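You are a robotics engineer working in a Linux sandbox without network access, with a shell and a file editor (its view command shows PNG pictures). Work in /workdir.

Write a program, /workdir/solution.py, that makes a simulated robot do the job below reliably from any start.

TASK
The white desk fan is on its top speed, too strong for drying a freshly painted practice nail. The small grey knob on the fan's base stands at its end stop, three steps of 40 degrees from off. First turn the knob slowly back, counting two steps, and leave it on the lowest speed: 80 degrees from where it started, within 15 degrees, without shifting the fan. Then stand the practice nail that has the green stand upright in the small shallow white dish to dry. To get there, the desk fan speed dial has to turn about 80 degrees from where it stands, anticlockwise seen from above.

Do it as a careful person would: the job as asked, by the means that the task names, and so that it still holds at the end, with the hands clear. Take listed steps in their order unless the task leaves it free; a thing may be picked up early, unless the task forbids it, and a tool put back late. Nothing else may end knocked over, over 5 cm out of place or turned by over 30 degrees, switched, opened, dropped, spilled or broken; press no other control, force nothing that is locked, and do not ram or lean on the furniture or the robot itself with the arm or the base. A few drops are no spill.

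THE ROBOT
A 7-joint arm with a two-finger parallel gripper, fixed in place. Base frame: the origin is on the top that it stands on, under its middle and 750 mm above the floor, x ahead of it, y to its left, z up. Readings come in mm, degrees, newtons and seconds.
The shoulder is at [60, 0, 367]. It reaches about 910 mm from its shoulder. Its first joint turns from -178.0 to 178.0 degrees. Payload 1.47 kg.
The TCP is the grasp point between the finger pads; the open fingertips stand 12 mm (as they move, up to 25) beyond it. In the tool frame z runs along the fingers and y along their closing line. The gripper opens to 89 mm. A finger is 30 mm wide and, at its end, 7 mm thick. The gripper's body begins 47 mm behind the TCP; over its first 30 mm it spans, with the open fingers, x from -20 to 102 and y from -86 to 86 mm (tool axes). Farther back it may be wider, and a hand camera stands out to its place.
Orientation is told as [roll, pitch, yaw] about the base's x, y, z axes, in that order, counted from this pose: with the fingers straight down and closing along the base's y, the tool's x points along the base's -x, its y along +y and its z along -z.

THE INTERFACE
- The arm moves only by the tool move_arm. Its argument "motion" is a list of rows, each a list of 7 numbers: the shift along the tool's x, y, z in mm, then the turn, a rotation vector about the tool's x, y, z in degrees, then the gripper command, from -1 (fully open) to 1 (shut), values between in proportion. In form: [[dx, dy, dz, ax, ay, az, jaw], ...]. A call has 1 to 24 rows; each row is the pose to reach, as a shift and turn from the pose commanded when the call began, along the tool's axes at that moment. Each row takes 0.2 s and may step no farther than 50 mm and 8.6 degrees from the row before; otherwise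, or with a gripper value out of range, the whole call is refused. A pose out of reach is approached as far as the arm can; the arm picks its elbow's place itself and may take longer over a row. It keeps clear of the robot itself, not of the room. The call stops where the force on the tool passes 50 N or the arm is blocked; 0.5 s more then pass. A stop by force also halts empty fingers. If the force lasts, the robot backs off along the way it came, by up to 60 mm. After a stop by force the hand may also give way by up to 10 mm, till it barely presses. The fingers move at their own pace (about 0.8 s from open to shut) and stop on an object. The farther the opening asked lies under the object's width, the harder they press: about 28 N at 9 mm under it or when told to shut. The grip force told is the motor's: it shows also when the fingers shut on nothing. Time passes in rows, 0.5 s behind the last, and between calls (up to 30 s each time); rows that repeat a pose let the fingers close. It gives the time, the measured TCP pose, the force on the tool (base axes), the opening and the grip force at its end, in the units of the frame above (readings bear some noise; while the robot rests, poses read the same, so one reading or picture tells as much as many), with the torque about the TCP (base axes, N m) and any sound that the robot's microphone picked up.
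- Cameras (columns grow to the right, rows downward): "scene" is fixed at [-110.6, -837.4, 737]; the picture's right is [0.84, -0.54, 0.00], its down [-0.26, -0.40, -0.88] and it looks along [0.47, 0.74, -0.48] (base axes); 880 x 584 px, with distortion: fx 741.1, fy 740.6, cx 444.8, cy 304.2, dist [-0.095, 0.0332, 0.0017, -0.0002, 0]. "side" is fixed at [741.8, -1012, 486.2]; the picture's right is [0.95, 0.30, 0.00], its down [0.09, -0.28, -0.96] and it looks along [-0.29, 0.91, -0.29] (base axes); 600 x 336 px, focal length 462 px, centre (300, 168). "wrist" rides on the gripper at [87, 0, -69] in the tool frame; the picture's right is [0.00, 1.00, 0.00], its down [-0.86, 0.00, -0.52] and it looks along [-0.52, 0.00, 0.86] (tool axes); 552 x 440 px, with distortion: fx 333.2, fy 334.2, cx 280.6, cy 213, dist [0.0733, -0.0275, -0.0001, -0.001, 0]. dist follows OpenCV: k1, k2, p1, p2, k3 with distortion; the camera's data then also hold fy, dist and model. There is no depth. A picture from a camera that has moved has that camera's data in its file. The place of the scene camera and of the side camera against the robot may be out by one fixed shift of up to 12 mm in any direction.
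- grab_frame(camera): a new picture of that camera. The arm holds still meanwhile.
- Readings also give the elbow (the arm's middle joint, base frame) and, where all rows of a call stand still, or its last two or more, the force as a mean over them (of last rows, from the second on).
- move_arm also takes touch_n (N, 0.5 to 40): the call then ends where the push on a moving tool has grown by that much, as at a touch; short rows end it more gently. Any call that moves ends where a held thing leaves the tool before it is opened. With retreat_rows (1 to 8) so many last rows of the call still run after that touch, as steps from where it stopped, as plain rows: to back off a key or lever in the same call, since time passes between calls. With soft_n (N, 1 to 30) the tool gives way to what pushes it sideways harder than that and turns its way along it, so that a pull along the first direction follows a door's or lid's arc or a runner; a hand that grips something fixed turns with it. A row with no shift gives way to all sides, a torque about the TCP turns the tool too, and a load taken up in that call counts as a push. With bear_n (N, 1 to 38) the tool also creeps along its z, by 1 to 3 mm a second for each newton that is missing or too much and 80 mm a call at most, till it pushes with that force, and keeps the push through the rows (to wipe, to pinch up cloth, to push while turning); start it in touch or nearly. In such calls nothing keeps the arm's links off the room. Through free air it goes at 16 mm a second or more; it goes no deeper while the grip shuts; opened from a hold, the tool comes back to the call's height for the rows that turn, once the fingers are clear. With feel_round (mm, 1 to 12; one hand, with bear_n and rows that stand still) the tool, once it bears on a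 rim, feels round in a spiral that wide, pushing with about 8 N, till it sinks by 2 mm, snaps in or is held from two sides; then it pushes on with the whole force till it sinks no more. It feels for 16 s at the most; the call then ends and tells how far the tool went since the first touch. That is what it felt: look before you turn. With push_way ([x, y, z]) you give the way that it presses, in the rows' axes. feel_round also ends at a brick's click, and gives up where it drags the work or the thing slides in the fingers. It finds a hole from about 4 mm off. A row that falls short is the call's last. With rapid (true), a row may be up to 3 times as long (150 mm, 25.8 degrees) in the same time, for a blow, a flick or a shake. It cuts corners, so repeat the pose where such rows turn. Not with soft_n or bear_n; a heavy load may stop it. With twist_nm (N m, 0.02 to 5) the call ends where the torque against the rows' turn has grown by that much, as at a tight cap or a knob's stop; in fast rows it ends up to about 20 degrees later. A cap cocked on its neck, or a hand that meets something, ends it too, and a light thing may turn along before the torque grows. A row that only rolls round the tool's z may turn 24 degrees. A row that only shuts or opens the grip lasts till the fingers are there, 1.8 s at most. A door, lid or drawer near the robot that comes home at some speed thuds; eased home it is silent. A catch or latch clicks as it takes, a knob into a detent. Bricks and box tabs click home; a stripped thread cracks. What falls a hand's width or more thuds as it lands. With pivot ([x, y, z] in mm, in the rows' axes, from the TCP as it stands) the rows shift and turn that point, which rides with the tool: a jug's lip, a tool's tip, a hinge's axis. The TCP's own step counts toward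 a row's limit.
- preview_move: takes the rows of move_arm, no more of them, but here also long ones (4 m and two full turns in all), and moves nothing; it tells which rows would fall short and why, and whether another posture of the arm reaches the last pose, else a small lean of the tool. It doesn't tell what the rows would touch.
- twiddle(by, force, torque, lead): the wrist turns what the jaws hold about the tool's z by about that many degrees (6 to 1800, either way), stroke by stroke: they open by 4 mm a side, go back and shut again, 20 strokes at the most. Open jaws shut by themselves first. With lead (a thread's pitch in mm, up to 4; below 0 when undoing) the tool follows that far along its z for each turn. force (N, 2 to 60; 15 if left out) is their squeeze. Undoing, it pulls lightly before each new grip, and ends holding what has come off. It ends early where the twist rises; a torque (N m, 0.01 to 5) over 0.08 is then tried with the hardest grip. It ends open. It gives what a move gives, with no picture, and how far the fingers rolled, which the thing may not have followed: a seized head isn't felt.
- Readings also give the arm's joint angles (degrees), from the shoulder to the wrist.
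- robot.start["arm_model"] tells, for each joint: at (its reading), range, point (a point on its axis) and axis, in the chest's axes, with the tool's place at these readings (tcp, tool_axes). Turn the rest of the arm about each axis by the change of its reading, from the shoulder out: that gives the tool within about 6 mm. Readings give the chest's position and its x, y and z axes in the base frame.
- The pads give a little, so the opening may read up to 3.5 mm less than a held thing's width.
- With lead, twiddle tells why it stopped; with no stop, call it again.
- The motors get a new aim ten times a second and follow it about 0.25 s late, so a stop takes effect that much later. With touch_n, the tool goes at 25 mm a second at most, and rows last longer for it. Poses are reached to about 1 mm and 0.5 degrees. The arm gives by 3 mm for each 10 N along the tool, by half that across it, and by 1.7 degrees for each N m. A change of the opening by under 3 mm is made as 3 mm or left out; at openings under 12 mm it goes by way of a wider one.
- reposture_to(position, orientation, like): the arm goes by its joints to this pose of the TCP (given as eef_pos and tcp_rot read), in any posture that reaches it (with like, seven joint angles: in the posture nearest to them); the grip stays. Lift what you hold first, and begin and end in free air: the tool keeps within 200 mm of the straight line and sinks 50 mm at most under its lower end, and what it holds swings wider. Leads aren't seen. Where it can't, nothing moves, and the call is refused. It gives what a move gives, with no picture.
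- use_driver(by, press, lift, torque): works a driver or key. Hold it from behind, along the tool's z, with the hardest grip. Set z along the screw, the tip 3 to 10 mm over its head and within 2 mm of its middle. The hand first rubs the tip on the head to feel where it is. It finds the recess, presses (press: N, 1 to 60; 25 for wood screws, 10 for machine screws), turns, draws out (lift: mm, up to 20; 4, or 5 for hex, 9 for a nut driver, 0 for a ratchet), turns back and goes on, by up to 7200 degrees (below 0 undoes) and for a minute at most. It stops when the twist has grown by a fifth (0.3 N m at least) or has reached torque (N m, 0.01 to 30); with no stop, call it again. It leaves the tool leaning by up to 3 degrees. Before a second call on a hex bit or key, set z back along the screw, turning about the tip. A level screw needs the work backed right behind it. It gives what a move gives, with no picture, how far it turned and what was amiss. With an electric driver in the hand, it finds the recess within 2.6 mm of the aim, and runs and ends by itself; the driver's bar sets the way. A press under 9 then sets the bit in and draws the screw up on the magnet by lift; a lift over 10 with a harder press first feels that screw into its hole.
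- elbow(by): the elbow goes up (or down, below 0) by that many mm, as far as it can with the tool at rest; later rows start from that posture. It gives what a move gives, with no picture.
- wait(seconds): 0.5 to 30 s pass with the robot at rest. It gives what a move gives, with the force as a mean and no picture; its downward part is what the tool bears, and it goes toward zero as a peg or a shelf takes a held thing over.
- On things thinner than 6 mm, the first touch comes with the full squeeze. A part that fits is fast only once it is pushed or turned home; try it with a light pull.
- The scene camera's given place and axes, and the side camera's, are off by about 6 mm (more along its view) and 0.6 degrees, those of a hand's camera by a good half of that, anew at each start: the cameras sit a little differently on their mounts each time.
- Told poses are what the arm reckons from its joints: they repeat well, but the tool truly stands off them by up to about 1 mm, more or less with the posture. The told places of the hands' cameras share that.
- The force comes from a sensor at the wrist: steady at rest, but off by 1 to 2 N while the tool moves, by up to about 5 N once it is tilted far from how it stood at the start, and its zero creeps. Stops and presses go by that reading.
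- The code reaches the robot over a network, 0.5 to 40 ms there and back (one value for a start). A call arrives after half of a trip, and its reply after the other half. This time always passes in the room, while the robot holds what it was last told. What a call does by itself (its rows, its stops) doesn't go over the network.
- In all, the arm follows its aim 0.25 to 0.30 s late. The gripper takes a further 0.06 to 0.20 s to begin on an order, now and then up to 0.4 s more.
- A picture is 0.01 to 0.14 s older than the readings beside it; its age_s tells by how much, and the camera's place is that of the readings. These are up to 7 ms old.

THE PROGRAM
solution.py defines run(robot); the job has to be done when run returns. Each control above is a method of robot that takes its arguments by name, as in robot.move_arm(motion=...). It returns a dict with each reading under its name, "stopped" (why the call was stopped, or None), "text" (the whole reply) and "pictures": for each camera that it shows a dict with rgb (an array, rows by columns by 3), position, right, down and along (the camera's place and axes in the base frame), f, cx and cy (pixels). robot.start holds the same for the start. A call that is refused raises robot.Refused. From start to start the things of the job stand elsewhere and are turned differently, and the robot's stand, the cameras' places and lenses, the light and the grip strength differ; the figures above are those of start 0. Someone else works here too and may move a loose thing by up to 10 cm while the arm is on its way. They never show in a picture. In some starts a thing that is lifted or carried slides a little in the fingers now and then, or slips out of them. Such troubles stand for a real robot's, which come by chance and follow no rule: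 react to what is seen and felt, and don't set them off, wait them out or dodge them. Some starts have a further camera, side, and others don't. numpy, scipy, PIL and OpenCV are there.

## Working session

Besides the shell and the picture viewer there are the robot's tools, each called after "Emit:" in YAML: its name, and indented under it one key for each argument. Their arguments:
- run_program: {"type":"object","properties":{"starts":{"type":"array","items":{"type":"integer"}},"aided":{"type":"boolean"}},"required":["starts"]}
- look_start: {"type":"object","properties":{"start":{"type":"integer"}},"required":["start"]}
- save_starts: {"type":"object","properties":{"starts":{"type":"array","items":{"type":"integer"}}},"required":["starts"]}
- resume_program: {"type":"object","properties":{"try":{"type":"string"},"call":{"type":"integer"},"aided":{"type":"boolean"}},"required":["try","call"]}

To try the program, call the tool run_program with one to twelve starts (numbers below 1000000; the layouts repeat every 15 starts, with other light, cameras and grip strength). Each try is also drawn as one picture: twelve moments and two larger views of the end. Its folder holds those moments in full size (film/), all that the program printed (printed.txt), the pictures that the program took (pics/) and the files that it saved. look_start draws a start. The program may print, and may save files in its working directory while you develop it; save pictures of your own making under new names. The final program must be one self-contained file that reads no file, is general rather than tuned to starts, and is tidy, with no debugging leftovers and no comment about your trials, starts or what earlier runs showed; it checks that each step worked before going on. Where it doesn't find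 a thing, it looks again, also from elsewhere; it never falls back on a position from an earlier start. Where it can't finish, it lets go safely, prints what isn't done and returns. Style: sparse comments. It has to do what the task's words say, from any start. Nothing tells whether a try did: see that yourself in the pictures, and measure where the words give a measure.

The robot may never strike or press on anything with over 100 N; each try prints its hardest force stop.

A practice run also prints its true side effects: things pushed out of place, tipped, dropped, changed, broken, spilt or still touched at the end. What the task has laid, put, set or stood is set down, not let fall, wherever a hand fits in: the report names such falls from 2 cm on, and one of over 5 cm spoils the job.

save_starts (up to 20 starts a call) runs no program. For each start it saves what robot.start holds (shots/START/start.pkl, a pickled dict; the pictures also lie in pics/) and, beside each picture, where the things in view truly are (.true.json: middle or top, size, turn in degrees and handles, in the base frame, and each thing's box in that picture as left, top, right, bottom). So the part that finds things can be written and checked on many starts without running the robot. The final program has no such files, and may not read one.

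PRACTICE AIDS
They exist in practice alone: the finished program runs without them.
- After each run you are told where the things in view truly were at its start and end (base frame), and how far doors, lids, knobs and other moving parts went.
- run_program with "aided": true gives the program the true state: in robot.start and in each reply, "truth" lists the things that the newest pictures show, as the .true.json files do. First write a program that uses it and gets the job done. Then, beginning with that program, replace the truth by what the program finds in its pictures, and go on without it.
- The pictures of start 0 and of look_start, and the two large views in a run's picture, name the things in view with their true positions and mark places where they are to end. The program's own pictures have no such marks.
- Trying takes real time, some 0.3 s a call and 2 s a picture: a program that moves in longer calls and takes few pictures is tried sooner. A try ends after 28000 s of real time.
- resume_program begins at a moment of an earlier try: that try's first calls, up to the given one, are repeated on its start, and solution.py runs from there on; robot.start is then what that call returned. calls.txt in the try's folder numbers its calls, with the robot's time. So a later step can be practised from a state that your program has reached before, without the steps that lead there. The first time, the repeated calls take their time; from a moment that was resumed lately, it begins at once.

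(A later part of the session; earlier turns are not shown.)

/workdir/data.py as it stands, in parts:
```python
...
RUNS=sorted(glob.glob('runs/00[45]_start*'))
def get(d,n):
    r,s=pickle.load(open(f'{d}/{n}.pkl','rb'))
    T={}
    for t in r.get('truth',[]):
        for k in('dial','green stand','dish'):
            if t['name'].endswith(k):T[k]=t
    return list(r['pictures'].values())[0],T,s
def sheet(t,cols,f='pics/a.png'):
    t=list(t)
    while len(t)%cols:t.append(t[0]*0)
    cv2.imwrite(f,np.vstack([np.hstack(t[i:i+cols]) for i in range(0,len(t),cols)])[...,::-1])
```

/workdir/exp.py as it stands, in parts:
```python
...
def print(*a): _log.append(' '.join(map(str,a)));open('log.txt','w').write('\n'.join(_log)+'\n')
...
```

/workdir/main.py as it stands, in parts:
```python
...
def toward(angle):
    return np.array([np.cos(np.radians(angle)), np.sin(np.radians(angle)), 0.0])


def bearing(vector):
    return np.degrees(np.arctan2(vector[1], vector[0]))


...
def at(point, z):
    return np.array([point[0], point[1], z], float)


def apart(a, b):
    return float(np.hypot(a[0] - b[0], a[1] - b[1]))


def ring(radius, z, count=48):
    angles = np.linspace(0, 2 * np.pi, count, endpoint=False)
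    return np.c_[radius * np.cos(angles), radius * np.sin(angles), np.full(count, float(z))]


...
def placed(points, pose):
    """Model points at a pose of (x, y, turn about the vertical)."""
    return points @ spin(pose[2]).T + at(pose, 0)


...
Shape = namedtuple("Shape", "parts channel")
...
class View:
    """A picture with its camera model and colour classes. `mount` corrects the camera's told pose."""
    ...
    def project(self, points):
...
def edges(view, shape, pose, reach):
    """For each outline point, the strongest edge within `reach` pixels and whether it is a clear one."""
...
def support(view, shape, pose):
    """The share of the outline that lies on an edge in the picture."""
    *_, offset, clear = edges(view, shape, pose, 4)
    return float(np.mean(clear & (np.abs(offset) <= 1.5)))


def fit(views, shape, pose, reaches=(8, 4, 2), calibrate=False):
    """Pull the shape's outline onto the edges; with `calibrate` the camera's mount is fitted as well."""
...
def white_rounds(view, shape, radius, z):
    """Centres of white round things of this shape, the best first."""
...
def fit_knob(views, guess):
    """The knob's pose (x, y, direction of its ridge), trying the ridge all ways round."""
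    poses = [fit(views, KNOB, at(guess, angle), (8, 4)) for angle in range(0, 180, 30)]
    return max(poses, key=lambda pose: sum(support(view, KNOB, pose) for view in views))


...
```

```bash
cd /workdir && ls && cat main.py
```

```text
crop.py
data.py
dims.py
exp.py
geo.py
hand.py
kin.py
lib0.py
main.py
ov.py
pics
runs
sheet.py
shots
solution.py
start0
tv.py
vis.py
"""Turn the desk fan down to its lowest speed, then stand the green practice nail in the white dish."""
from collections import namedtuple

import cv2
import numpy as np
from scipy.ndimage import map_coordinates
from scipy.optimize import least_squares
from scipy.spatial.transform import Rotation

# Lengths are in mm, angles in degrees, forces in N; the desk top is z = 0.
STEP, STEPS = 40.0, 2
KNOB_WIDTH, KNOB_SEAT = 31.5, 36.0
FOOT_RADIUS, KNOB_TO_FOOT = 107.0, 67.5
DISH_RADIUS, DISH_RIM, DISH_FLOOR = 55.0, 24.0, 8.0
STAND_RADIUS, NAIL_HEIGHT = 16.0, 30.0

JAW_SPAN, FINGER_HALF = 89.0, 15.0
TIP_REACH = 25.0  # fingertips beyond the TCP when closed on the knob or the stand
KNOB_LEAN = 50.0  # keeps the hand clear of the fan's cage and the camera clear of the desk
UP = np.array([0.0, 0.0, 1.0])

HUB = np.array([470.0, -40.0, 340.0])
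HUB_POSTURE = [42, -23, -50, 130, -8, 66, 93]  # elbow high, wrist roll far from its limits
FAN_LOOKS = [(HUB, 85, 22), (HUB, 55, 25), (HUB + [-40, 80, 0], 45, 15), (HUB, 120, 22), (HUB, 90, 0)]
DESK_LOOKS = [(HUB, 90, 0), (HUB + [-80, 140, -20], 90, 0), (HUB + [120, 20, -20], 90, 0), (HUB + [-110, -80, 0], 75, 0)]

CELL = 2.0
GRID = np.stack([*np.meshgrid(np.arange(100, 900, CELL), np.arange(-300, 540, CELL), indexing="ij")], -1)


class Failed(Exception):
    pass


# ---------------------------------------------------------------- geometry

def toward(angle):
    return np.array([np.cos(np.radians(angle)), np.sin(np.radians(angle)), 0.0])


def bearing(vector):
    return np.degrees(np.arctan2(vector[1], vector[0]))


def spin(angle):
    return Rotation.from_euler("z", angle, degrees=True).as_matrix()


def tool_axes(roll_pitch_yaw):
    return Rotation.from_euler("xyz", roll_pitch_yaw, degrees=True).as_matrix() @ np.diag([-1.0, 1.0, -1.0])


def attitude(yaw, lean=0.0):
    """Fingers down and leaning toward `yaw`, with the camera on the opposite side."""
    return tool_axes([0, -lean, yaw])


def at(point, z):
    return np.array([point[0], point[1], z], float)


def apart(a, b):
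    return float(np.hypot(a[0] - b[0], a[1] - b[1]))


def ring(radius, z, count=48):
    angles = np.linspace(0, 2 * np.pi, count, endpoint=False)
    return np.c_[radius * np.cos(angles), radius * np.sin(angles), np.full(count, float(z))]


def box(xs, ys, zs):
    return np.array([[x, y, z] for x in xs for y in ys for z in zs], float)


def placed(points, pose):
    """Model points at a pose of (x, y, turn about the vertical)."""
    return points @ spin(pose[2]).T + at(pose, 0)


# A shape is a list of convex parts and the picture channel that falls off across its outline.
Shape = namedtuple("Shape", "parts channel")
KNOB = Shape([np.vstack([ring(16, KNOB_SEAT), ring(15.1, 50)]), box((-15, 15), (-3.8, 3.8), (50, 61))], "dark")
FOOT = Shape([np.vstack([ring(FOOT_RADIUS, 0), ring(FOOT_RADIUS, 9)])], "blue")
DISH = Shape([np.vstack([ring(DISH_RADIUS, DISH_RIM), ring(DISH_RADIUS - 1, DISH_RIM - 2)])], "blue")
STAND = Shape([np.vstack([ring(STAND_RADIUS, 0), ring(STAND_RADIUS, 4)])], "cool")


# ---------------------------------------------------------------- vision

class View:
    """A picture with its camera model and colour classes. `mount` corrects the camera's told pose."""

    def __init__(self, picture, mount=np.zeros(5)):
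        self.told_place = np.array(picture["position"], float)
        self.told_axes = np.array([picture["right"], picture["down"], picture["along"]], float)
        self.focal = np.array([picture["f"], picture.get("fy", picture["f"])])
        self.centre = np.array([picture["cx"], picture["cy"]])
        self.dist = np.array(picture.get("dist", np.zeros(5)), float)
        self.remount(mount)

        r, g, b = cv2.split(cv2.GaussianBlur(np.asarray(picture["rgb"], np.float32), (0, 0), 0.8) + 4)
        light, redness, blueness = (r + g + b) / 3, np.log(r / g), np.log(b / g)
        self.desk = (redness - blueness > 0.45) & (blueness < -0.15) & (redness > 0.15)
        level = np.median(light[self.desk]) if self.desk.any() else np.median(light)
        self.light, self.dark, self.blue, self.cool = light / level, -light / level, b / level, (g - r) / level
        self.lit = self.light > 0.55
        self.green = (redness < -0.2) & (blueness < 0.0) & (redness + blueness < -0.35) & (self.light > 0.2)
        self.white = (np.abs(redness) < 0.2) & (np.abs(blueness + 0.05) < 0.22) & (self.light > 0.75)
        self.pale = (redness > -0.15) & (blueness > -0.35) & (self.light > 0.7) & ~self.desk

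    def remount(self, mount):
        self.place = self.told_place + mount[:3] @ self.told_axes
        self.axes = Rotation.from_rotvec([*mount[3:], 0], degrees=True).as_matrix() @ self.told_axes

    def project(self, points):
        local = (np.asarray(points, float) - self.place) @ self.axes.T
        x, y = np.moveaxis(np.clip(local[..., :2] / np.maximum(local[..., 2:], 1.0), -1.5, 1.5), -1, 0)
        k1, k2, p1, p2, k3 = self.dist
        s = x * x + y * y
        gain = 1 + s * (k1 + s * (k2 + s * k3))
        u = x * gain + 2 * p1 * x * y + p2 * (s + 2 * x * x)
        v = y * gain + 2 * p2 * x * y + p1 * (s + 2 * y * y)
        return np.stack([u, v], -1) * self.focal + self.centre

    def sample(self, image, points):
        return pixels(image, self.project(points))

    def plan(self, image, z):
        """The image as seen from straight above, for things at height z."""
        return self.sample(image, np.dstack([GRID, np.full(GRID.shape[:2], z)]))


def pixels(image, uv, outside=0.0):
    return map_coordinates(image.astype(np.float32), [uv[..., 1], uv[..., 0]], order=1, cval=outside)


def outline(view, shape, pose):
    """Model points on the shape's silhouette, with their outward normals in the picture."""
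    hulls = []
    for part in shape.parts:
        uv = view.project(placed(part, pose)).astype(np.float32)
        order = cv2.convexHull(uv, returnPoints=False).ravel()
        hulls.append((part[order], uv[order]))
    points, normals = [], []
    for corners, uv in hulls:
        side = np.roll(uv, -1, 0) - uv
        length = np.linalg.norm(side, axis=1) + 1e-6
        ends = np.cumsum(length)
        marks = (np.arange(80) + 0.5) / 80 * ends[-1]
        i = np.searchsorted(ends, marks)
        t = (1 - (ends[i] - marks) / length[i])[:, None]
        outer = [all(cv2.pointPolygonTest(other, tuple(map(float, q)), True) < -0.3 for _, other in hulls if other is not uv)
                 for q in uv[i] + t * side[i]]
        points.append((corners[i] + t * (np.roll(corners, -1, 0) - corners)[i])[outer])
        normals.append((side[i, ::-1] * [1, -1] / length[i, None])[outer])
    return np.vstack(points), np.vstack(normals)


def edges(view, shape, pose, reach):
    """For each outline point, the strongest edge within `reach` pixels and whether it is a clear one."""
    points, normals = outline(view, shape, pose)
    uv = view.project(placed(points, pose))
    steps = np.arange(-reach - 1, reach + 1.1, 0.25)
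    profile = pixels(getattr(view, shape.channel), uv[:, None] + steps[:, None] * normals[:, None], np.nan)
    fall = np.nan_to_num(profile[:, :-8] - profile[:, 8:])
    offset, strength = steps[4 + fall.argmax(1)], fall.max(1)
    clear = strength > max(0.04, 0.25 * np.percentile(strength, 75))
    return points, normals, uv + offset[:, None] * normals, offset, clear


def support(view, shape, pose):
    """The share of the outline that lies on an edge in the picture."""
    *_, offset, clear = edges(view, shape, pose, 4)
    return float(np.mean(clear & (np.abs(offset) <= 1.5)))


def fit(views, shape, pose, reaches=(8, 4, 2), calibrate=False):
    """Pull the shape's outline onto the edges; with `calibrate` the camera's mount is fitted as well."""
    state = np.r_[pose, np.zeros(5 if calibrate else 0)].astype(float)
    slack = np.r_[100, 100, 100, 2.5, 2.5, 2.5, 0.3, 0.3][:len(state)]
    prior = state.copy()

    def residuals(trial, found):
        errors = [(trial - prior) / slack]
        for view, (points, normals, targets, _, clear) in zip(views, found):
            if calibrate:
                view.remount(trial[3:])
            error = ((view.project(placed(points, trial)) - targets) * normals).sum(1)[clear]
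            errors.append(0.6 * np.sign(error) * np.sqrt(np.log1p(error ** 2)))
        return np.concatenate(errors)

    for reach in reaches:
        found = [edges(view, shape, state, reach) for view in views]
        state = least_squares(residuals, state, args=(found,), max_nfev=25).x
        residuals(state, found)
    return state


def white_rounds(view, shape, radius, z):
    """Centres of white round things of this shape, the best first."""
    span = np.arange(-radius - 16, radius + 17, CELL)
    r = np.hypot(*np.meshgrid(span, span))
    white, lit = view.plan(view.white, z), view.plan(view.lit, z)
    score = 0
    for kernel, sign in ((r < radius - 4, 1), ((r > radius + 5) & (r < radius + 16), -1)):
        kernel = (kernel / kernel.sum()).astype(np.float32)
        seen = cv2.filter2D(lit, -1, kernel, borderType=cv2.BORDER_CONSTANT)
        share = cv2.filter2D(white, -1, kernel, borderType=cv2.BORDER_CONSTANT) / np.maximum(seen, 0.01)
        score = score + np.where(seen > 0.45, sign * share, -1)
    for _ in range(3):
        best = np.unravel_index(score.argmax(), score.shape)
        if score[best] < 0.5:
            return
        score[np.linalg.norm(GRID - GRID[best], axis=2) < radius] = 0
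        pose = fit([view], shape, at(GRID[best], 0), (12, 6, 3))
        if support(view, shape, pose) > 0.5:
            yield at(pose, 0)


def find_dish(view):
    return next(white_rounds(view, DISH, DISH_RADIUS, DISH_RIM), None)


def find_fan(view):
    """The knob's place and the direction from it to the middle of the fan's foot."""
    for foot in white_rounds(view, FOOT, FOOT_RADIUS, 9):
        angles = np.arange(-180, 180, 2)
        spots = np.array([foot - KNOB_TO_FOOT * toward(a) for a in angles])[:, None]
        knob = view.sample(view.light, spots + np.vstack([ring(4, 46, 6), ring(10, 46, 12)])).mean(1)
        around = np.percentile(view.sample(view.light, spots + ring(29, KNOB_SEAT)), 25, axis=1)
        contrast = (around - knob) / np.maximum(around, 0.75)
        if contrast.max() > 0.15:
            return spots[contrast.argmax(), 0], float(angles[contrast.argmax()])
    return None


def fit_knob(views, guess):
    """The knob's pose (x, y, direction of its ridge), trying the ridge all ways round."""
    poses = [fit(views, KNOB, at(guess, angle), (8, 4)) for angle in range(0, 180, 30)]
    return max(poses, key=lambda pose: sum(support(view, KNOB, pose) for view in views))


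def green_spots(view):
    """Green patches of about the stand's size, as places on the desk, the largest first."""
    count, _, stats, middles = cv2.connectedComponentsWithStats((view.plan(view.green, 4) > 0.5).astype(np.uint8))
    areas = stats[:, cv2.CC_STAT_AREA] * CELL ** 2
    spots = [at(GRID[0, 0] + CELL * middles[k, ::-1], 0) for k in np.argsort(-areas) if k and 100 < areas[k] < 2500]
    return [spot for spot in spots if view.sample(view.desk, spot + ring(75, 0)).mean() > 0.3]


def find_stand(view):
    return next(iter(green_spots(view)), None)


def upright_stand(view, spot, floor):
    """The stand's exact place if it stands flat near `spot` with the nail above it."""
    shape = Shape([part + floor * UP for part in STAND.parts], STAND.channel)
    spot = view.place + (at(spot, 4) - view.place) * (view.place[2] - 4 - floor) / (view.place[2] - 4)
    pose = fit([view], shape, at(spot, 0), (14, 7, 3))
    disc = view.sample(view.green, at(pose, floor) + ring(12, 4)).mean()
    nail = view.sample(view.pale, at(pose, floor) + ring(4.5, NAIL_HEIGHT)).mean()
    if support(view, shape, pose) > 0.5 and disc > 0.45 and nail > 0.5:
        return at(pose, floor)
    return None
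```

```bash
cd /workdir && cat lib0.py exp.py data.py tv.py; ls runs
```

```text
import pickle
import numpy as np
from scipy.spatial.transform import Rotation as Rot
np.set_printoptions(precision=2,suppress=True,linewidth=200)
DOWN=np.diag([-1.,1,-1])
def att(yaw,tilt=0):
    return Rot.from_euler('xyz',[0,-tilt,yaw],degrees=True).as_matrix()@DOWN
class Arm:
    def __init__(s,robot):
        s.robot=robot;s.r=robot.start;s.jaw=-1;s.n=0;s.cp=s.p;s.cR=s.R
    @property
    def p(s): return np.array(s.r['eef_pos'],float)
    @property
    def R(s): return Rot.from_euler('xyz',s.r['tcp_rot'],degrees=True).as_matrix()@DOWN
    def say(s,tag=''):
        r=s.r
        ex={k:v for k,v in r.items() if k not in ('stopped','text','t','eef_pos','tcp_rot','ft_force','moment','width','gripper_force','joint angles','elbow',"joints allow a turn about the tool's z of",'chest position','chest axes','truth','pictures','mean force')}
        print(tag,(r['stopped'] or '')[:40],r['t'],r['eef_pos'],'err',s.p-s.cp,Rot.from_matrix(s.R@s.cR.T).as_rotvec(degrees=True),'F',r.get('mean force',r['ft_force']),r['moment'],r['width'],r['gripper_force'],np.round(r['joint angles']).astype(int),ex)
    def home(s,P,yaw,tilt,like):
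        s.r=s.robot.reposture_to(position=list(P),orientation=[0,-tilt,yaw],like=like);s.cp=np.array(P,float);s.cR=att(yaw,tilt)
    def path(s,poses,**kw):
        for i in range(0,len(poses),24):
            p,R=s.cp,s.cR
            rows=[[*map(float,R.T@(P-p)),*map(float,Rot.from_matrix(R.T@Q).as_rotvec(degrees=True)),s.jaw] for P,Q in poses[i:i+24]]
            s.r=s.robot.move_arm(motion=rows,**kw)
            s.cp,s.cR=poses[i:i+24][-1]
            if s.r['stopped']:
                d=s.cp-p
                s.cp=p+d*((s.p-p)@d)/max(d@d,1e-9)
                return False
        return True
    def go(s,P,Q=None,mm=35,deg=7,**kw):
        p,R=s.cp,s.cR;Q=R if Q is None else Q;P=np.array(P,float)
        v=Rot.from_matrix(R.T@Q).as_rotvec()
        n=max(1,int(np.ceil(max(np.linalg.norm(P-p)/mm,np.degrees(np.linalg.norm(v))/deg))))
        return s.path([(p+(P-p)*t,R@Rot.from_rotvec(v*t).as_matrix()) for t in np.arange(1,n+1)/n],**kw)
    def grip(s,w):
        s.jaw=float(np.clip(1-2*w/89,-1,1));s.r=s.robot.move_arm(motion=[[0,0,0,0,0,0,s.jaw]])
    def wait(s,t=.5): s.r=s.robot.wait(seconds=t)
    def snap(s,tag,cam='wrist'):
        r=s.robot.grab_frame(camera=cam)
        pickle.dump((r,s.r),open(f'{tag}.pkl','wb'))
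        return r
    def tr(s,*keys):
        for t in s.r['truth']:
            if any(t['name'].endswith(k) for k in keys): print('     ',t['name'][-12:],t['centre'],t.get('now'),t.get('yaw'),t.get('tilt'))
_log=[]
def print(*a): _log.append(' '.join(map(str,a)));open('log.txt','w').write('\n'.join(_log)+'\n')
def run(robot):
    a=Arm(robot)
    T={t['name']:t for t in robot.start['truth']}
    def true(k):
        for t in a.r['truth']: T[t['name']]=t
        return np.array([t for n,t in T.items() if n.endswith(k)][0]['centre'])
    def snap(tag,cam='wrist'):
        a.r['truth']=a.snap(tag,cam)['truth'];print(tag,a.r['t'],a.p,'K',true('dial'),'N',true('green stand'),T['practice nail on a green stand']['tilt'],'D',true('dish'),a.r['width'])
    a.go([*a.p[:2],max(a.p[2],320)])
    H=([460,-60,350],88,12,[42,-23,-50,130,-8,66,93])
    a.home(*H);snap('survey')
    K=true('dial')-[0,0,12]
    def view(y):
        u=np.array([np.cos(np.radians(y)),np.sin(np.radians(y)),0])
        a.go(K*[1,1,0]-u*115+[0,0,165],att(y,12))
    for y in (25,95,60):
        view(y);snap(f'k{y}')
    def pose(y,back=0):
        R=att(y,50);return K+[0,0,3]-15*R[:,0]-(25+back)*R[:,2],R
    a.grip(52)
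    a.go(*pose(60,90));a.say('tilt');a.path([pose(y,60+(y-25)*30/35) for y in range(55,20,-5)]);a.say('pre');snap('pre');a.go(*pose(25),mm=6,touch_n=4)
    a.grip(15);a.say('grip')
    for y in (25,65):
        a.path([pose(y+min(d,40)) for d in range(2,46,2)]);a.say(f'turn {y+40}')
    a.grip(52);a.go(*pose(105,60));a.grip(89)
    view(95);snap('e95');view(60);snap('e60')
    a.go(H[0],att(H[1],H[2]));a.home(*H);snap('survey2')
    R=att(90)
    D=true('dish');a.go([D[0],D[1],170],R);snap('d170')
    N=true('green stand');a.go([N[0],N[1]+20,190],R);snap('n190')
    N=true('green stand');a.go([N[0],N[1],85],R);a.grip(46);snap('n85')
    N=true('green stand')
    a.go([N[0],N[1],85]);a.go([N[0],N[1],35],mm=10);a.go([N[0],N[1],15],mm=2,touch_n=3);z=a.p[2]
    a.go([N[0],N[1],z+2.0]);snap('n_at');a.grip(20);a.say('grip')
    a.go([N[0],N[1],z+34],mm=8);a.say('lift');snap('n_lift')
    for t in (.125,.25,.375,.5,.625,.75,.875,1):
        D=true('dish');P=N+(D-N)*t
        a.go([P[0],P[1],z+34],mm=15);print('carry',a.r['stopped'],a.r['t'],true('green stand')-a.p,T['practice nail on a green stand']['tilt'],a.r['width'],a.r.get('heard'))
    snap('n_over');D=true('dish');a.go([D[0],D[1],z+34],mm=15)
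    a.go([D[0],D[1],z],mm=2,touch_n=3);a.say('down');snap('n_down')
    a.grip(42);a.go([D[0],D[1],120],mm=10);a.grip(89);snap('n_end')
import pickle,glob,numpy as np,cv2
np.set_printoptions(precision=2,suppress=True,linewidth=200)
RUNS=sorted(glob.glob('runs/00[45]_start*'))
def get(d,n):
    r,s=pickle.load(open(f'{d}/{n}.pkl','rb'))
    T={}
    for t in r.get('truth',[]):
        for k in('dial','green stand','dish'):
            if t['name'].endswith(k):T[k]=t
    return list(r['pictures'].values())[0],T,s
def sheet(t,cols,f='pics/a.png'):
    t=list(t)
    while len(t)%cols:t.append(t[0]*0)
    cv2.imwrite(f,np.vstack([np.hstack(t[i:i+cols]) for i in range(0,len(t),cols)])[...,::-1])
from data import *
import main as m, time
E=[]
for d in RUNS:
    t0=time.process_time()
    p,T,s=get(d,'survey');K=np.array(T['dial']['centre'])
    f=m.find_fan(m.View(p))
    vs=[m.View(get(d,n)[0]) for n in('k25','k95','k60')]
    fs=[m.find_fan(v) for v in vs]
    g=np.mean([x[0] for x in fs if x],0)
    k0=m.fit_knob(vs[2:],g)
    st=m.fit(vs,m.KNOB,k0,(8,4,2,2),True);mount=st[3:]
    foot=m.fit(vs,m.FOOT,st[:3]+67.5*m.toward(fs[2][1]))
    es=[m.View(get(d,n)[0],mount) for n in('e95','e60')];Te=get(d,'e60')[1]
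    k1=m.fit_knob(es,st)
    pv=m.View(get(d,'pre')[0],mount)
    print(d[-2:],f and (f[0]-K)[:2].round(0),f and f[1],[x and x[1] for x in fs],(st[:2]-K[:2]).round(1),round(st[2]%180,1),'h',round(m.bearing(foot-st[:3]),1),mount.round(1),np.round([m.support(v,m.KNOB,st) for v in vs]+[m.support(pv,m.KNOB,st),m.support(pv,m.FOOT,foot)],2),'turn err',round((k1[2]-st[2])%180-(120-Te['dial']['now']),1),(k1-st[:3])[:2].round(1),round(time.process_time()-t0,1))
    o='      '
    for n in('survey2','d170','n_over','n_end'):
        p,T,s=get(d,n);x=m.find_dish(m.View(p,mount));o+=f"{None if x is None else (x-T['dish']['centre'])[:2].round(1)} "
    o+='| '
    for n in('survey2','n190','n85','n_at','n_end'):
        p,T,s=get(d,n);v=m.View(p,mount);sp=m.green_spots(v)
        x=m.upright_stand(v,sp[0],8 if n=='n_end' else 0) if sp else None
        o+=f"{len(sp)}{None if x is None else (x-T['green stand']['centre'])[:2].round(1)} "
    print(o)
002_start0
003_start2
004_start1
004_start14
004_start3
004_start8
005_start15
005_start19
005_start20
005_start21
005_start22
005_start24
005_start25
005_start26
005_start27
005_start28
```

```bash
cd /workdir && cat > t1.py <<'E'
from data import *
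import main as m
t=[]
for d,n in [('runs/004_start8','k25'),('runs/005_start24','k95'),('runs/005_start28','k25'),('runs/005_start28','k60')]:
    p,T,s=get(d,n);v=m.View(p)
    im=p['rgb'].copy();t.append(im)
    mk=np.dstack([v.white,v.desk,v.lit]).astype(np.uint8)*255;t.append(mk)
    print(d,n,list(m.white_rounds(v,m.FOOT,m.FOOT_RADIUS,9)),T['dial']['centre'])
sheet(t,4)
E
python t1.py
```

```text
runs/004_start8 k25 [] [635.0, 303.0, 48.0]
runs/005_start24 k95 [] [685.0, 303.0, 48.0]
runs/005_start28 k25 [] [635.0, 303.0, 48.0]
runs/005_start28 k60 [] [635.0, 303.0, 48.0]
```

View /workdir/pics/a.png

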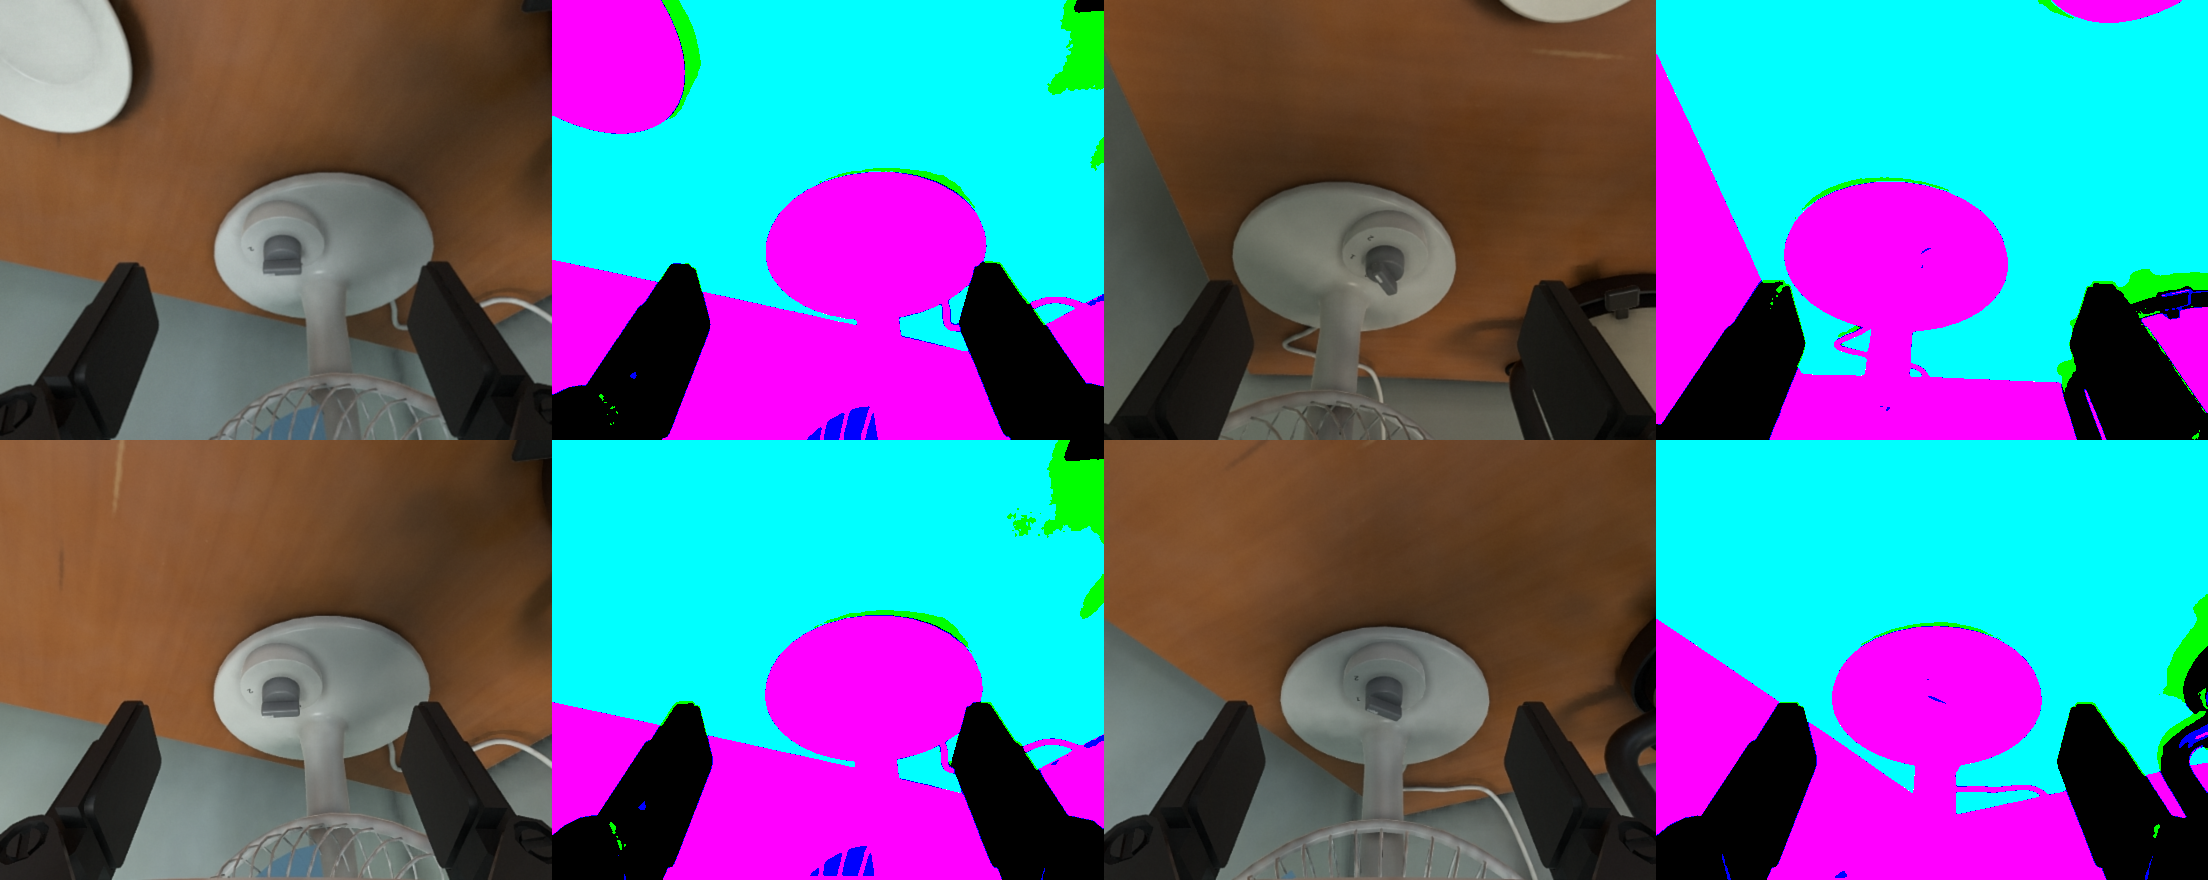

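```bash
cd /workdir && cat > t1.py <<'E'
from data import *
import main as m
t=[]
for d,n in [('runs/004_start8','k25'),('runs/005_start24','k95'),('runs/005_start28','k25'),('runs/005_start28','k60'),('runs/005_start28','survey'),('runs/005_start24','survey')]:
    p,T,s=get(d,n);v=m.View(p)
    K=np.array(T['dial']['centre']);F=m.at(K,0)+67.5*m.toward(60)
    pose=m.fit([v],m.FOOT,F,(12,6,3))
    print(d,n,pose-F,m.support(v,m.FOOT,pose))
    im=p['rgb'].copy()
    pts,nr,tg,off,cl=m.edges(v,m.FOOT,pose,4)
    for q,o,c in zip(v.project(m.placed(pts,pose)),off,cl): cv2.circle(im,tuple(np.round(q).astype(int)),1,(0,255,0) if c and abs(o)<=1.5 else (255,0,0) if c else (0,0,255),-1)
    t.append(im);print(np.round(off[::3],1))
sheet(t,3)
E
python t1.py
```

```text
runs/004_start8 k25 [ -5.67  -2.62 -10.26] 0.425
[-1.8 -4.  -0.2  0.  -0.5 -0.2 -4.   3.8 -1.2 -1.5 -2.2 -2.5 -3.  -2.2 -2.2 -1.5 -1.2 -1.  -1.  -1.8 -2.  -1.8 -2.5 -2.5 -2.8 -2.  -2.2]
runs/005_start24 k95 [-0.71  2.73 -0.19] 0.5
[ 2.2  3.2  4.   4.   4.   4.  -4.  -4.   4.   4.   4.   3.2  1.8  1.2  0.5  0.   0.2  0.   0.2 -0.2  0.   0.2  0.2  0.2  0.5  0.8  1.8]
runs/005_start28 k25 [-3.38 -3.46 36.74] 0.1625
[-4.  -4.  -4.  -1.  -0.5 -0.5  1.2  3.8 -1.  -1.8 -2.2 -2.8 -3.2 -2.5 -2.5 -2.  -1.8 -2.  -2.  -2.5 -2.5 -3.  -3.5 -4.  -4.  -4.  -4. ]
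runs/005_start28 k60 [-1.91 -4.29 10.4 ] 0.35
[-3.  -2.2 -1.   0.   0.2 -0.2 -1.2 -0.8 -0.5 -1.5 -2.  -2.8 -3.2 -3.  -2.8 -1.8 -1.5 -1.8 -1.5 -1.8 -2.  -2.5 -2.2 -3.  -3.2 -3.  -3.8]
runs/005_start28 survey [ 0.16 -7.77  9.19] 0.5875
[-1.8 -1.5 -1.  -0.8  0.   0.2  0.2  0.5 -0.5  2.2 -3.5  2.5 -2.8  2.5 -1.8 -2.2 -3.2 -3.8 -0.8 -0.5 -0.5 -0.5 -0.5 -0.8 -1.  -1.2 -1.8]
runs/005_start24 survey [4.61 5.31 0.05] 0.7
[-0.8  0.5  0.8  1.   1.8  1.8  2.   0.8 -0.8  0.8 -3.2  0.5  0.5  0.2  0.2 -0.5 -2.5  0.8  1.   0.8  0.8  0.2  0.5  0.2  0.  -0.2 -0.5]
```

View /workdir/pics/a.png

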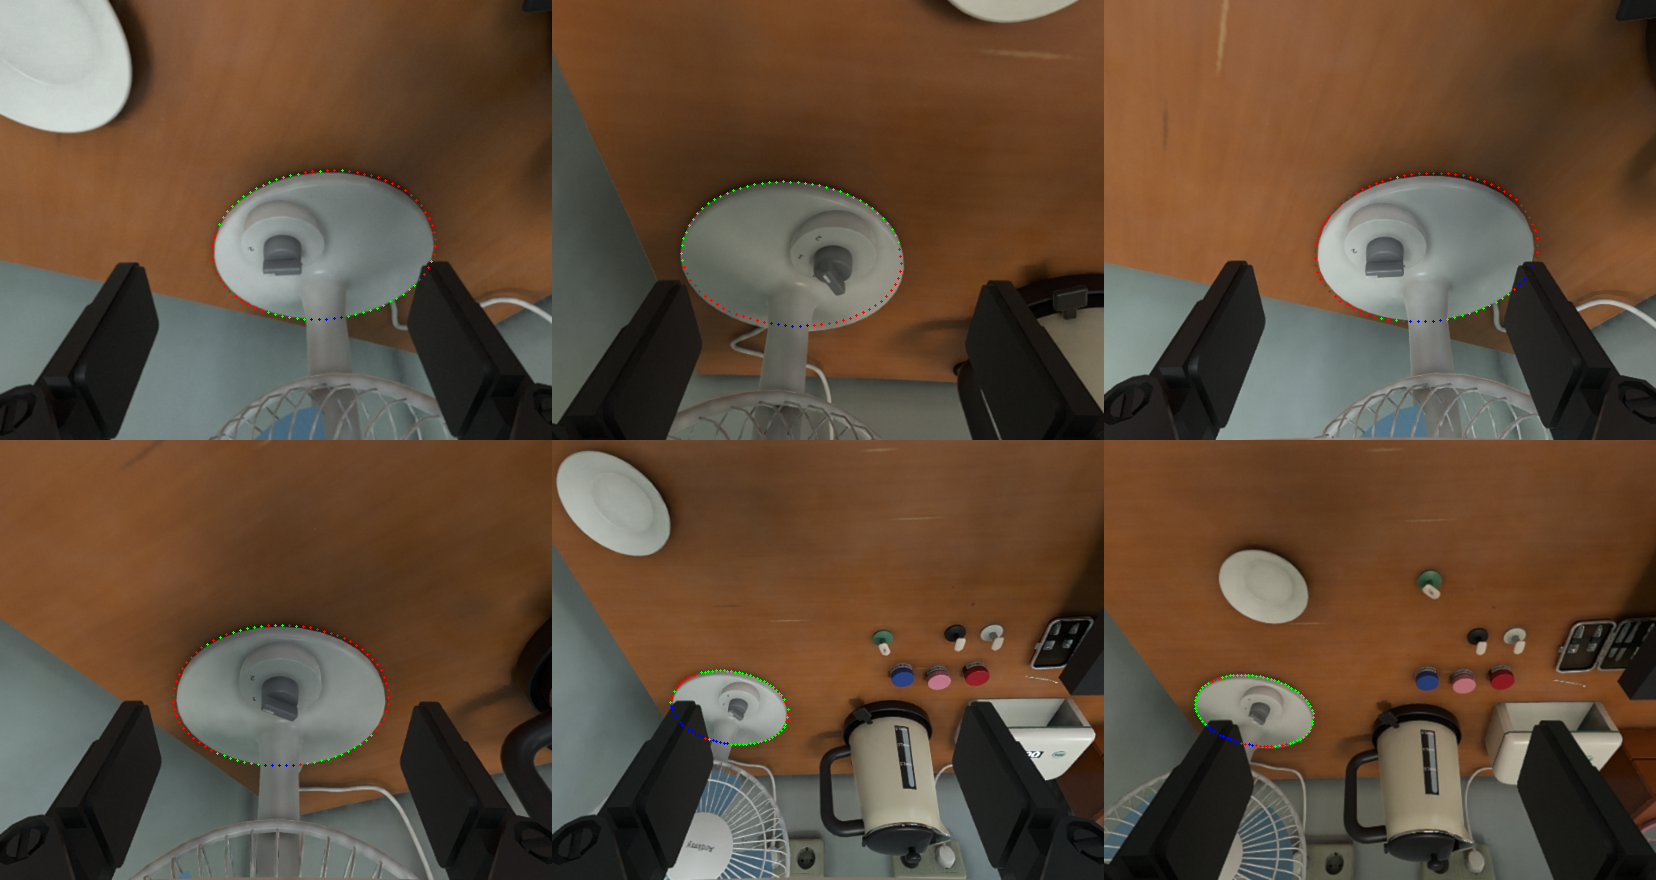

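```bash
cd /workdir && cat > t2.py <<'E'
from data import *
import main as m, time, sys
from scipy.optimize import least_squares
from scipy.spatial.transform import Rotation
def remount(self, mount):
    mount=np.r_[mount,np.zeros(6-len(mount))]
    self.place = self.told_place + mount[:3] @ self.told_axes
    self.axes = Rotation.from_rotvec(mount[3:], degrees=True).as_matrix() @ self.told_axes
m.View.remount=remount
def joint(views,things,reaches,slack=(3,3,6,.35,.35,.35)):
    shapes=[s for s,_ in things]
    state=np.r_[np.concatenate([p for _,p in things]),np.zeros(6)];prior=state.copy()
    sl=np.r_[np.full(3*len(things),100.),slack]
    def res(t,found):
        e=[(t-prior)/sl]
        for v in views:v.remount(t[-6:])
        for v,k,(pts,nr,tg,_,cl) in found:
            r=((v.project(m.placed(pts,t[3*k:3*k+3]))-tg)*nr).sum(1)[cl]
            e.append(.6*np.sign(r)*np.sqrt(np.log1p(r**2)))
        return np.concatenate(e)
    for reach in reaches:
        found=[(v,k,m.edges(v,s,state[3*k:3*k+3],reach)) for v in views for k,s in enumerate(shapes)]
        state=least_squares(res,state,args=(found,),max_nfev=25).x;res(state,found)
    return state
R,Z0,Z1=map(float,sys.argv[1:4])
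FOOT=m.Shape([np.vstack([m.ring(R,Z0),m.ring(R,Z1)])],'blue')
A=[]
for d in RUNS:
    p,T,s=get(d,'survey');K=np.array(T['dial']['centre'])
    vs=[m.View(get(d,n)[0]) for n in('k25','k95','k60')]
    k0=m.fit_knob(vs[2:],K+[2,-3,0])
    st=joint(vs,[(m.KNOB,k0),(FOOT,m.at(k0,0)+67.5*m.toward(60))],(8,4,2,2))
    mount=st[-6:]
    es=[m.View(get(d,n)[0],mount) for n in('e95','e60')];Te=get(d,'e60')[1]
    k1=m.fit_knob(es,st)
    te=(k1[2]-st[2])%180-(120-Te['dial']['now'])
    pv=m.View(get(d,'pre')[0],mount)
    a=np.r_[st[:2]-K[:2],st[2]%180,m.bearing(st[3:6]-st[:3]),m.apart(st[3:],st),mount,te,k1[:2]-st[:2],np.mean([m.support(v,m.KNOB,st[:3]) for v in vs]),np.mean([m.support(v,FOOT,st[3:6]) for v in vs]),m.support(pv,m.KNOB,st[:3]),m.support(pv,FOOT,st[3:6])]
    A.append(a)
    if len(sys.argv)>4:print(d[-2:],a)
print(np.mean(A,0));print(np.std(A,0))
E
python t2.py 107 0 9 v; cat runs/005_start28/log.txt | cut -c1-260 | head -12
```

```text
t1 [  0.12  -1.83 116.94  60.56  67.86  -0.33   0.54  -1.46  -1.21   0.4    0.34   1.51   0.24  -0.09   0.98   0.92   0.3    0.17]
14 [ -0.78   0.56 117.22  60.03  67.75  -0.39   2.21   0.16  -0.58   0.15   0.08  -6.92  -2.34  -0.14   0.95   0.82   0.15   0.14]
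t3 [ -0.09   1.79 117.36  61.14  67.77   1.27   4.28  -3.53  -0.97   0.42   0.48  -0.74  -0.02  -1.04   0.98   0.85   0.25   0.05]
t8 [ -0.14  -1.07 116.59  61.01  67.65   0.14   6.39  -3.62  -0.55   0.23   0.23  -1.41  -0.15   0.06   0.99   0.9    0.43   0.23]
15 [  0.23  -1.48 116.79  61.    67.76   1.66  -1.2   -1.2   -0.99   0.15   0.25  -0.92  -0.24  -0.27   0.98   0.9    0.45   0.21]
19 [ -0.64  -0.73 116.75  60.78  67.76   1.65   5.6   -5.51  -0.76   0.21   0.32  -0.15   0.08   0.56   0.98   0.89   0.13   0.2 ]
20 [ -1.     0.21 117.32  61.24  67.71  -0.18  -0.68   0.79  -1.01   0.46   0.43  -1.41  -0.26  -0.04   0.99   0.91   0.46   0.12]
21 [  0.16  -1.02 116.32  60.28  67.76   0.98   0.48  -0.18  -0.88   0.36   0.41   5.47  -1.37  -0.49   0.99   0.93   0.27   0.14]
22 [  0.23  -0.26 117.11  60.54  67.74   1.91   3.71   1.28  -0.75   0.17   0.3   -3.61  -0.34   0.     0.97   0.91   0.27   0.12]
24 [ -1.01   0.65 116.78  60.64  67.79   1.17   2.55   3.99  -0.91   0.23   0.3    1.19  -0.09   0.09   0.97   0.92   0.14   0.16]
25 [ -1.12  -0.76 116.28  60.95  67.9    2.8    5.09   0.16  -0.85   0.28   0.46   1.3    0.13  -0.25   0.99   0.88   0.68   0.15]
26 [  0.8   -2.77 116.    60.82  67.74  -0.7    0.49  -4.33  -1.02   0.36   0.27   1.68   0.08   0.79   1.     0.91   0.64   0.1 ]
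27 [ -1.16  -0.72 115.7   60.44  67.99   0.99   3.46  -1.25  -0.93   0.22   0.27  -2.34  -0.05  -0.08   0.98   0.89   0.17   0.12]
28 [  0.29  -0.56 115.98  60.44  67.82   1.88   5.85  -6.92  -0.6    0.22   0.34  -1.23  -0.5   -0.4    0.97   0.88   0.46   0.1 ]
[ -0.29  -0.57 116.65  60.7   67.79   0.92   2.77  -1.54  -0.86   0.28   0.32  -0.54  -0.34  -0.09   0.98   0.89   0.34   0.14]
[0.62 1.1  0.51 0.33 0.08 1.02 2.44 2.84 0.18 0.1  0.1  2.77 0.67 0.42 0.01 0.03 0.17 0.05]
survey 6.3 [460.1 -59.4 349.9] K [635. 303.  48.] N [387. 188.  16.] 0 D [697. -24.  12.] 88.8
k25 9.1 [531.4 254.2 164.9] K [635. 303.  48.] N [387. 188.  16.] 0 D [697. -24.  12.] 88.8
k95 11.7 [645.  189.  164.2] K [635. 303.  48.] N [387. 188.  16.] 0 D [697. -24.  12.] 88.8
k60 13.5 [577.5 203.1 165.1] K [635. 303.  48.] N [387. 188.  16.] 0 D [697. -24.  12.] 88.8
tilt  16.8 [595.7, 236.2, 124.3] err [-0.07  1.14 -0.11] [-0.01 -0.22 -0.03] F [-0.3, -0.2, 0.1] [0.01, 0.0, -0.03] 52.0 0.1 [  2  34  17 117 105  26  35] {}
pre  19.5 [584.5, 279.7, 105.2] err [-0.23  0.14  0.07] [0.07 0.14 0.05] F [0.0, 0.0, 0.1] [-0.01, 0.03, 0.0] 52.0 0.0 [ 50  38 -20 114 175  19  20] {}
pre 19.5 [584.5 279.7 105.2] K [635. 303.  48.] N [387. 188.  16.] 0 D [697. -24.  12.] 52.0
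grip  24.4 [626.2, 298.9, 67.1] err [-0.18 -0.08  0.54] [0.33 0.37 0.14] F [-0.51, 0.11, 0.13] [0.12, 0.17, 0.04] 31.2 27.8 [ 50  50 -22 101 170  18  30] {}
turn 65  29.4 [630.6, 293.9, 67.0] err [-0.38 -0.48  0.44] [ 0.23  0.25 -0.12] F [1.93, -0.29, 0.98] [0.07, 0.21, -0.03] 31.2 28.6 [ 31  49 -12 102 109  40  43] {}
turn 105  34.4 [637.5, 293.3, 66.7] err [ 0.04 -0.51  0.14] [ 0.16  0.18 -0.15] F [1.97, 0.48, 0.08] [0.0, 0.25, -0.01] 31.2 27.6 [ 24  64 -18  73  73  72  47] {'heard': 'click'}
e95 39.6 [645.1 188.2 165.4] K [635. 303.  48.] N [387. 188.  16.] 0 D [697. -24.  12.] 88.8
e60 41.4 [577.5 203.  165.1] K [635. 303.  48.] N [387. 188.  16.] 0 D [697. -24.  12.] 88.8
```

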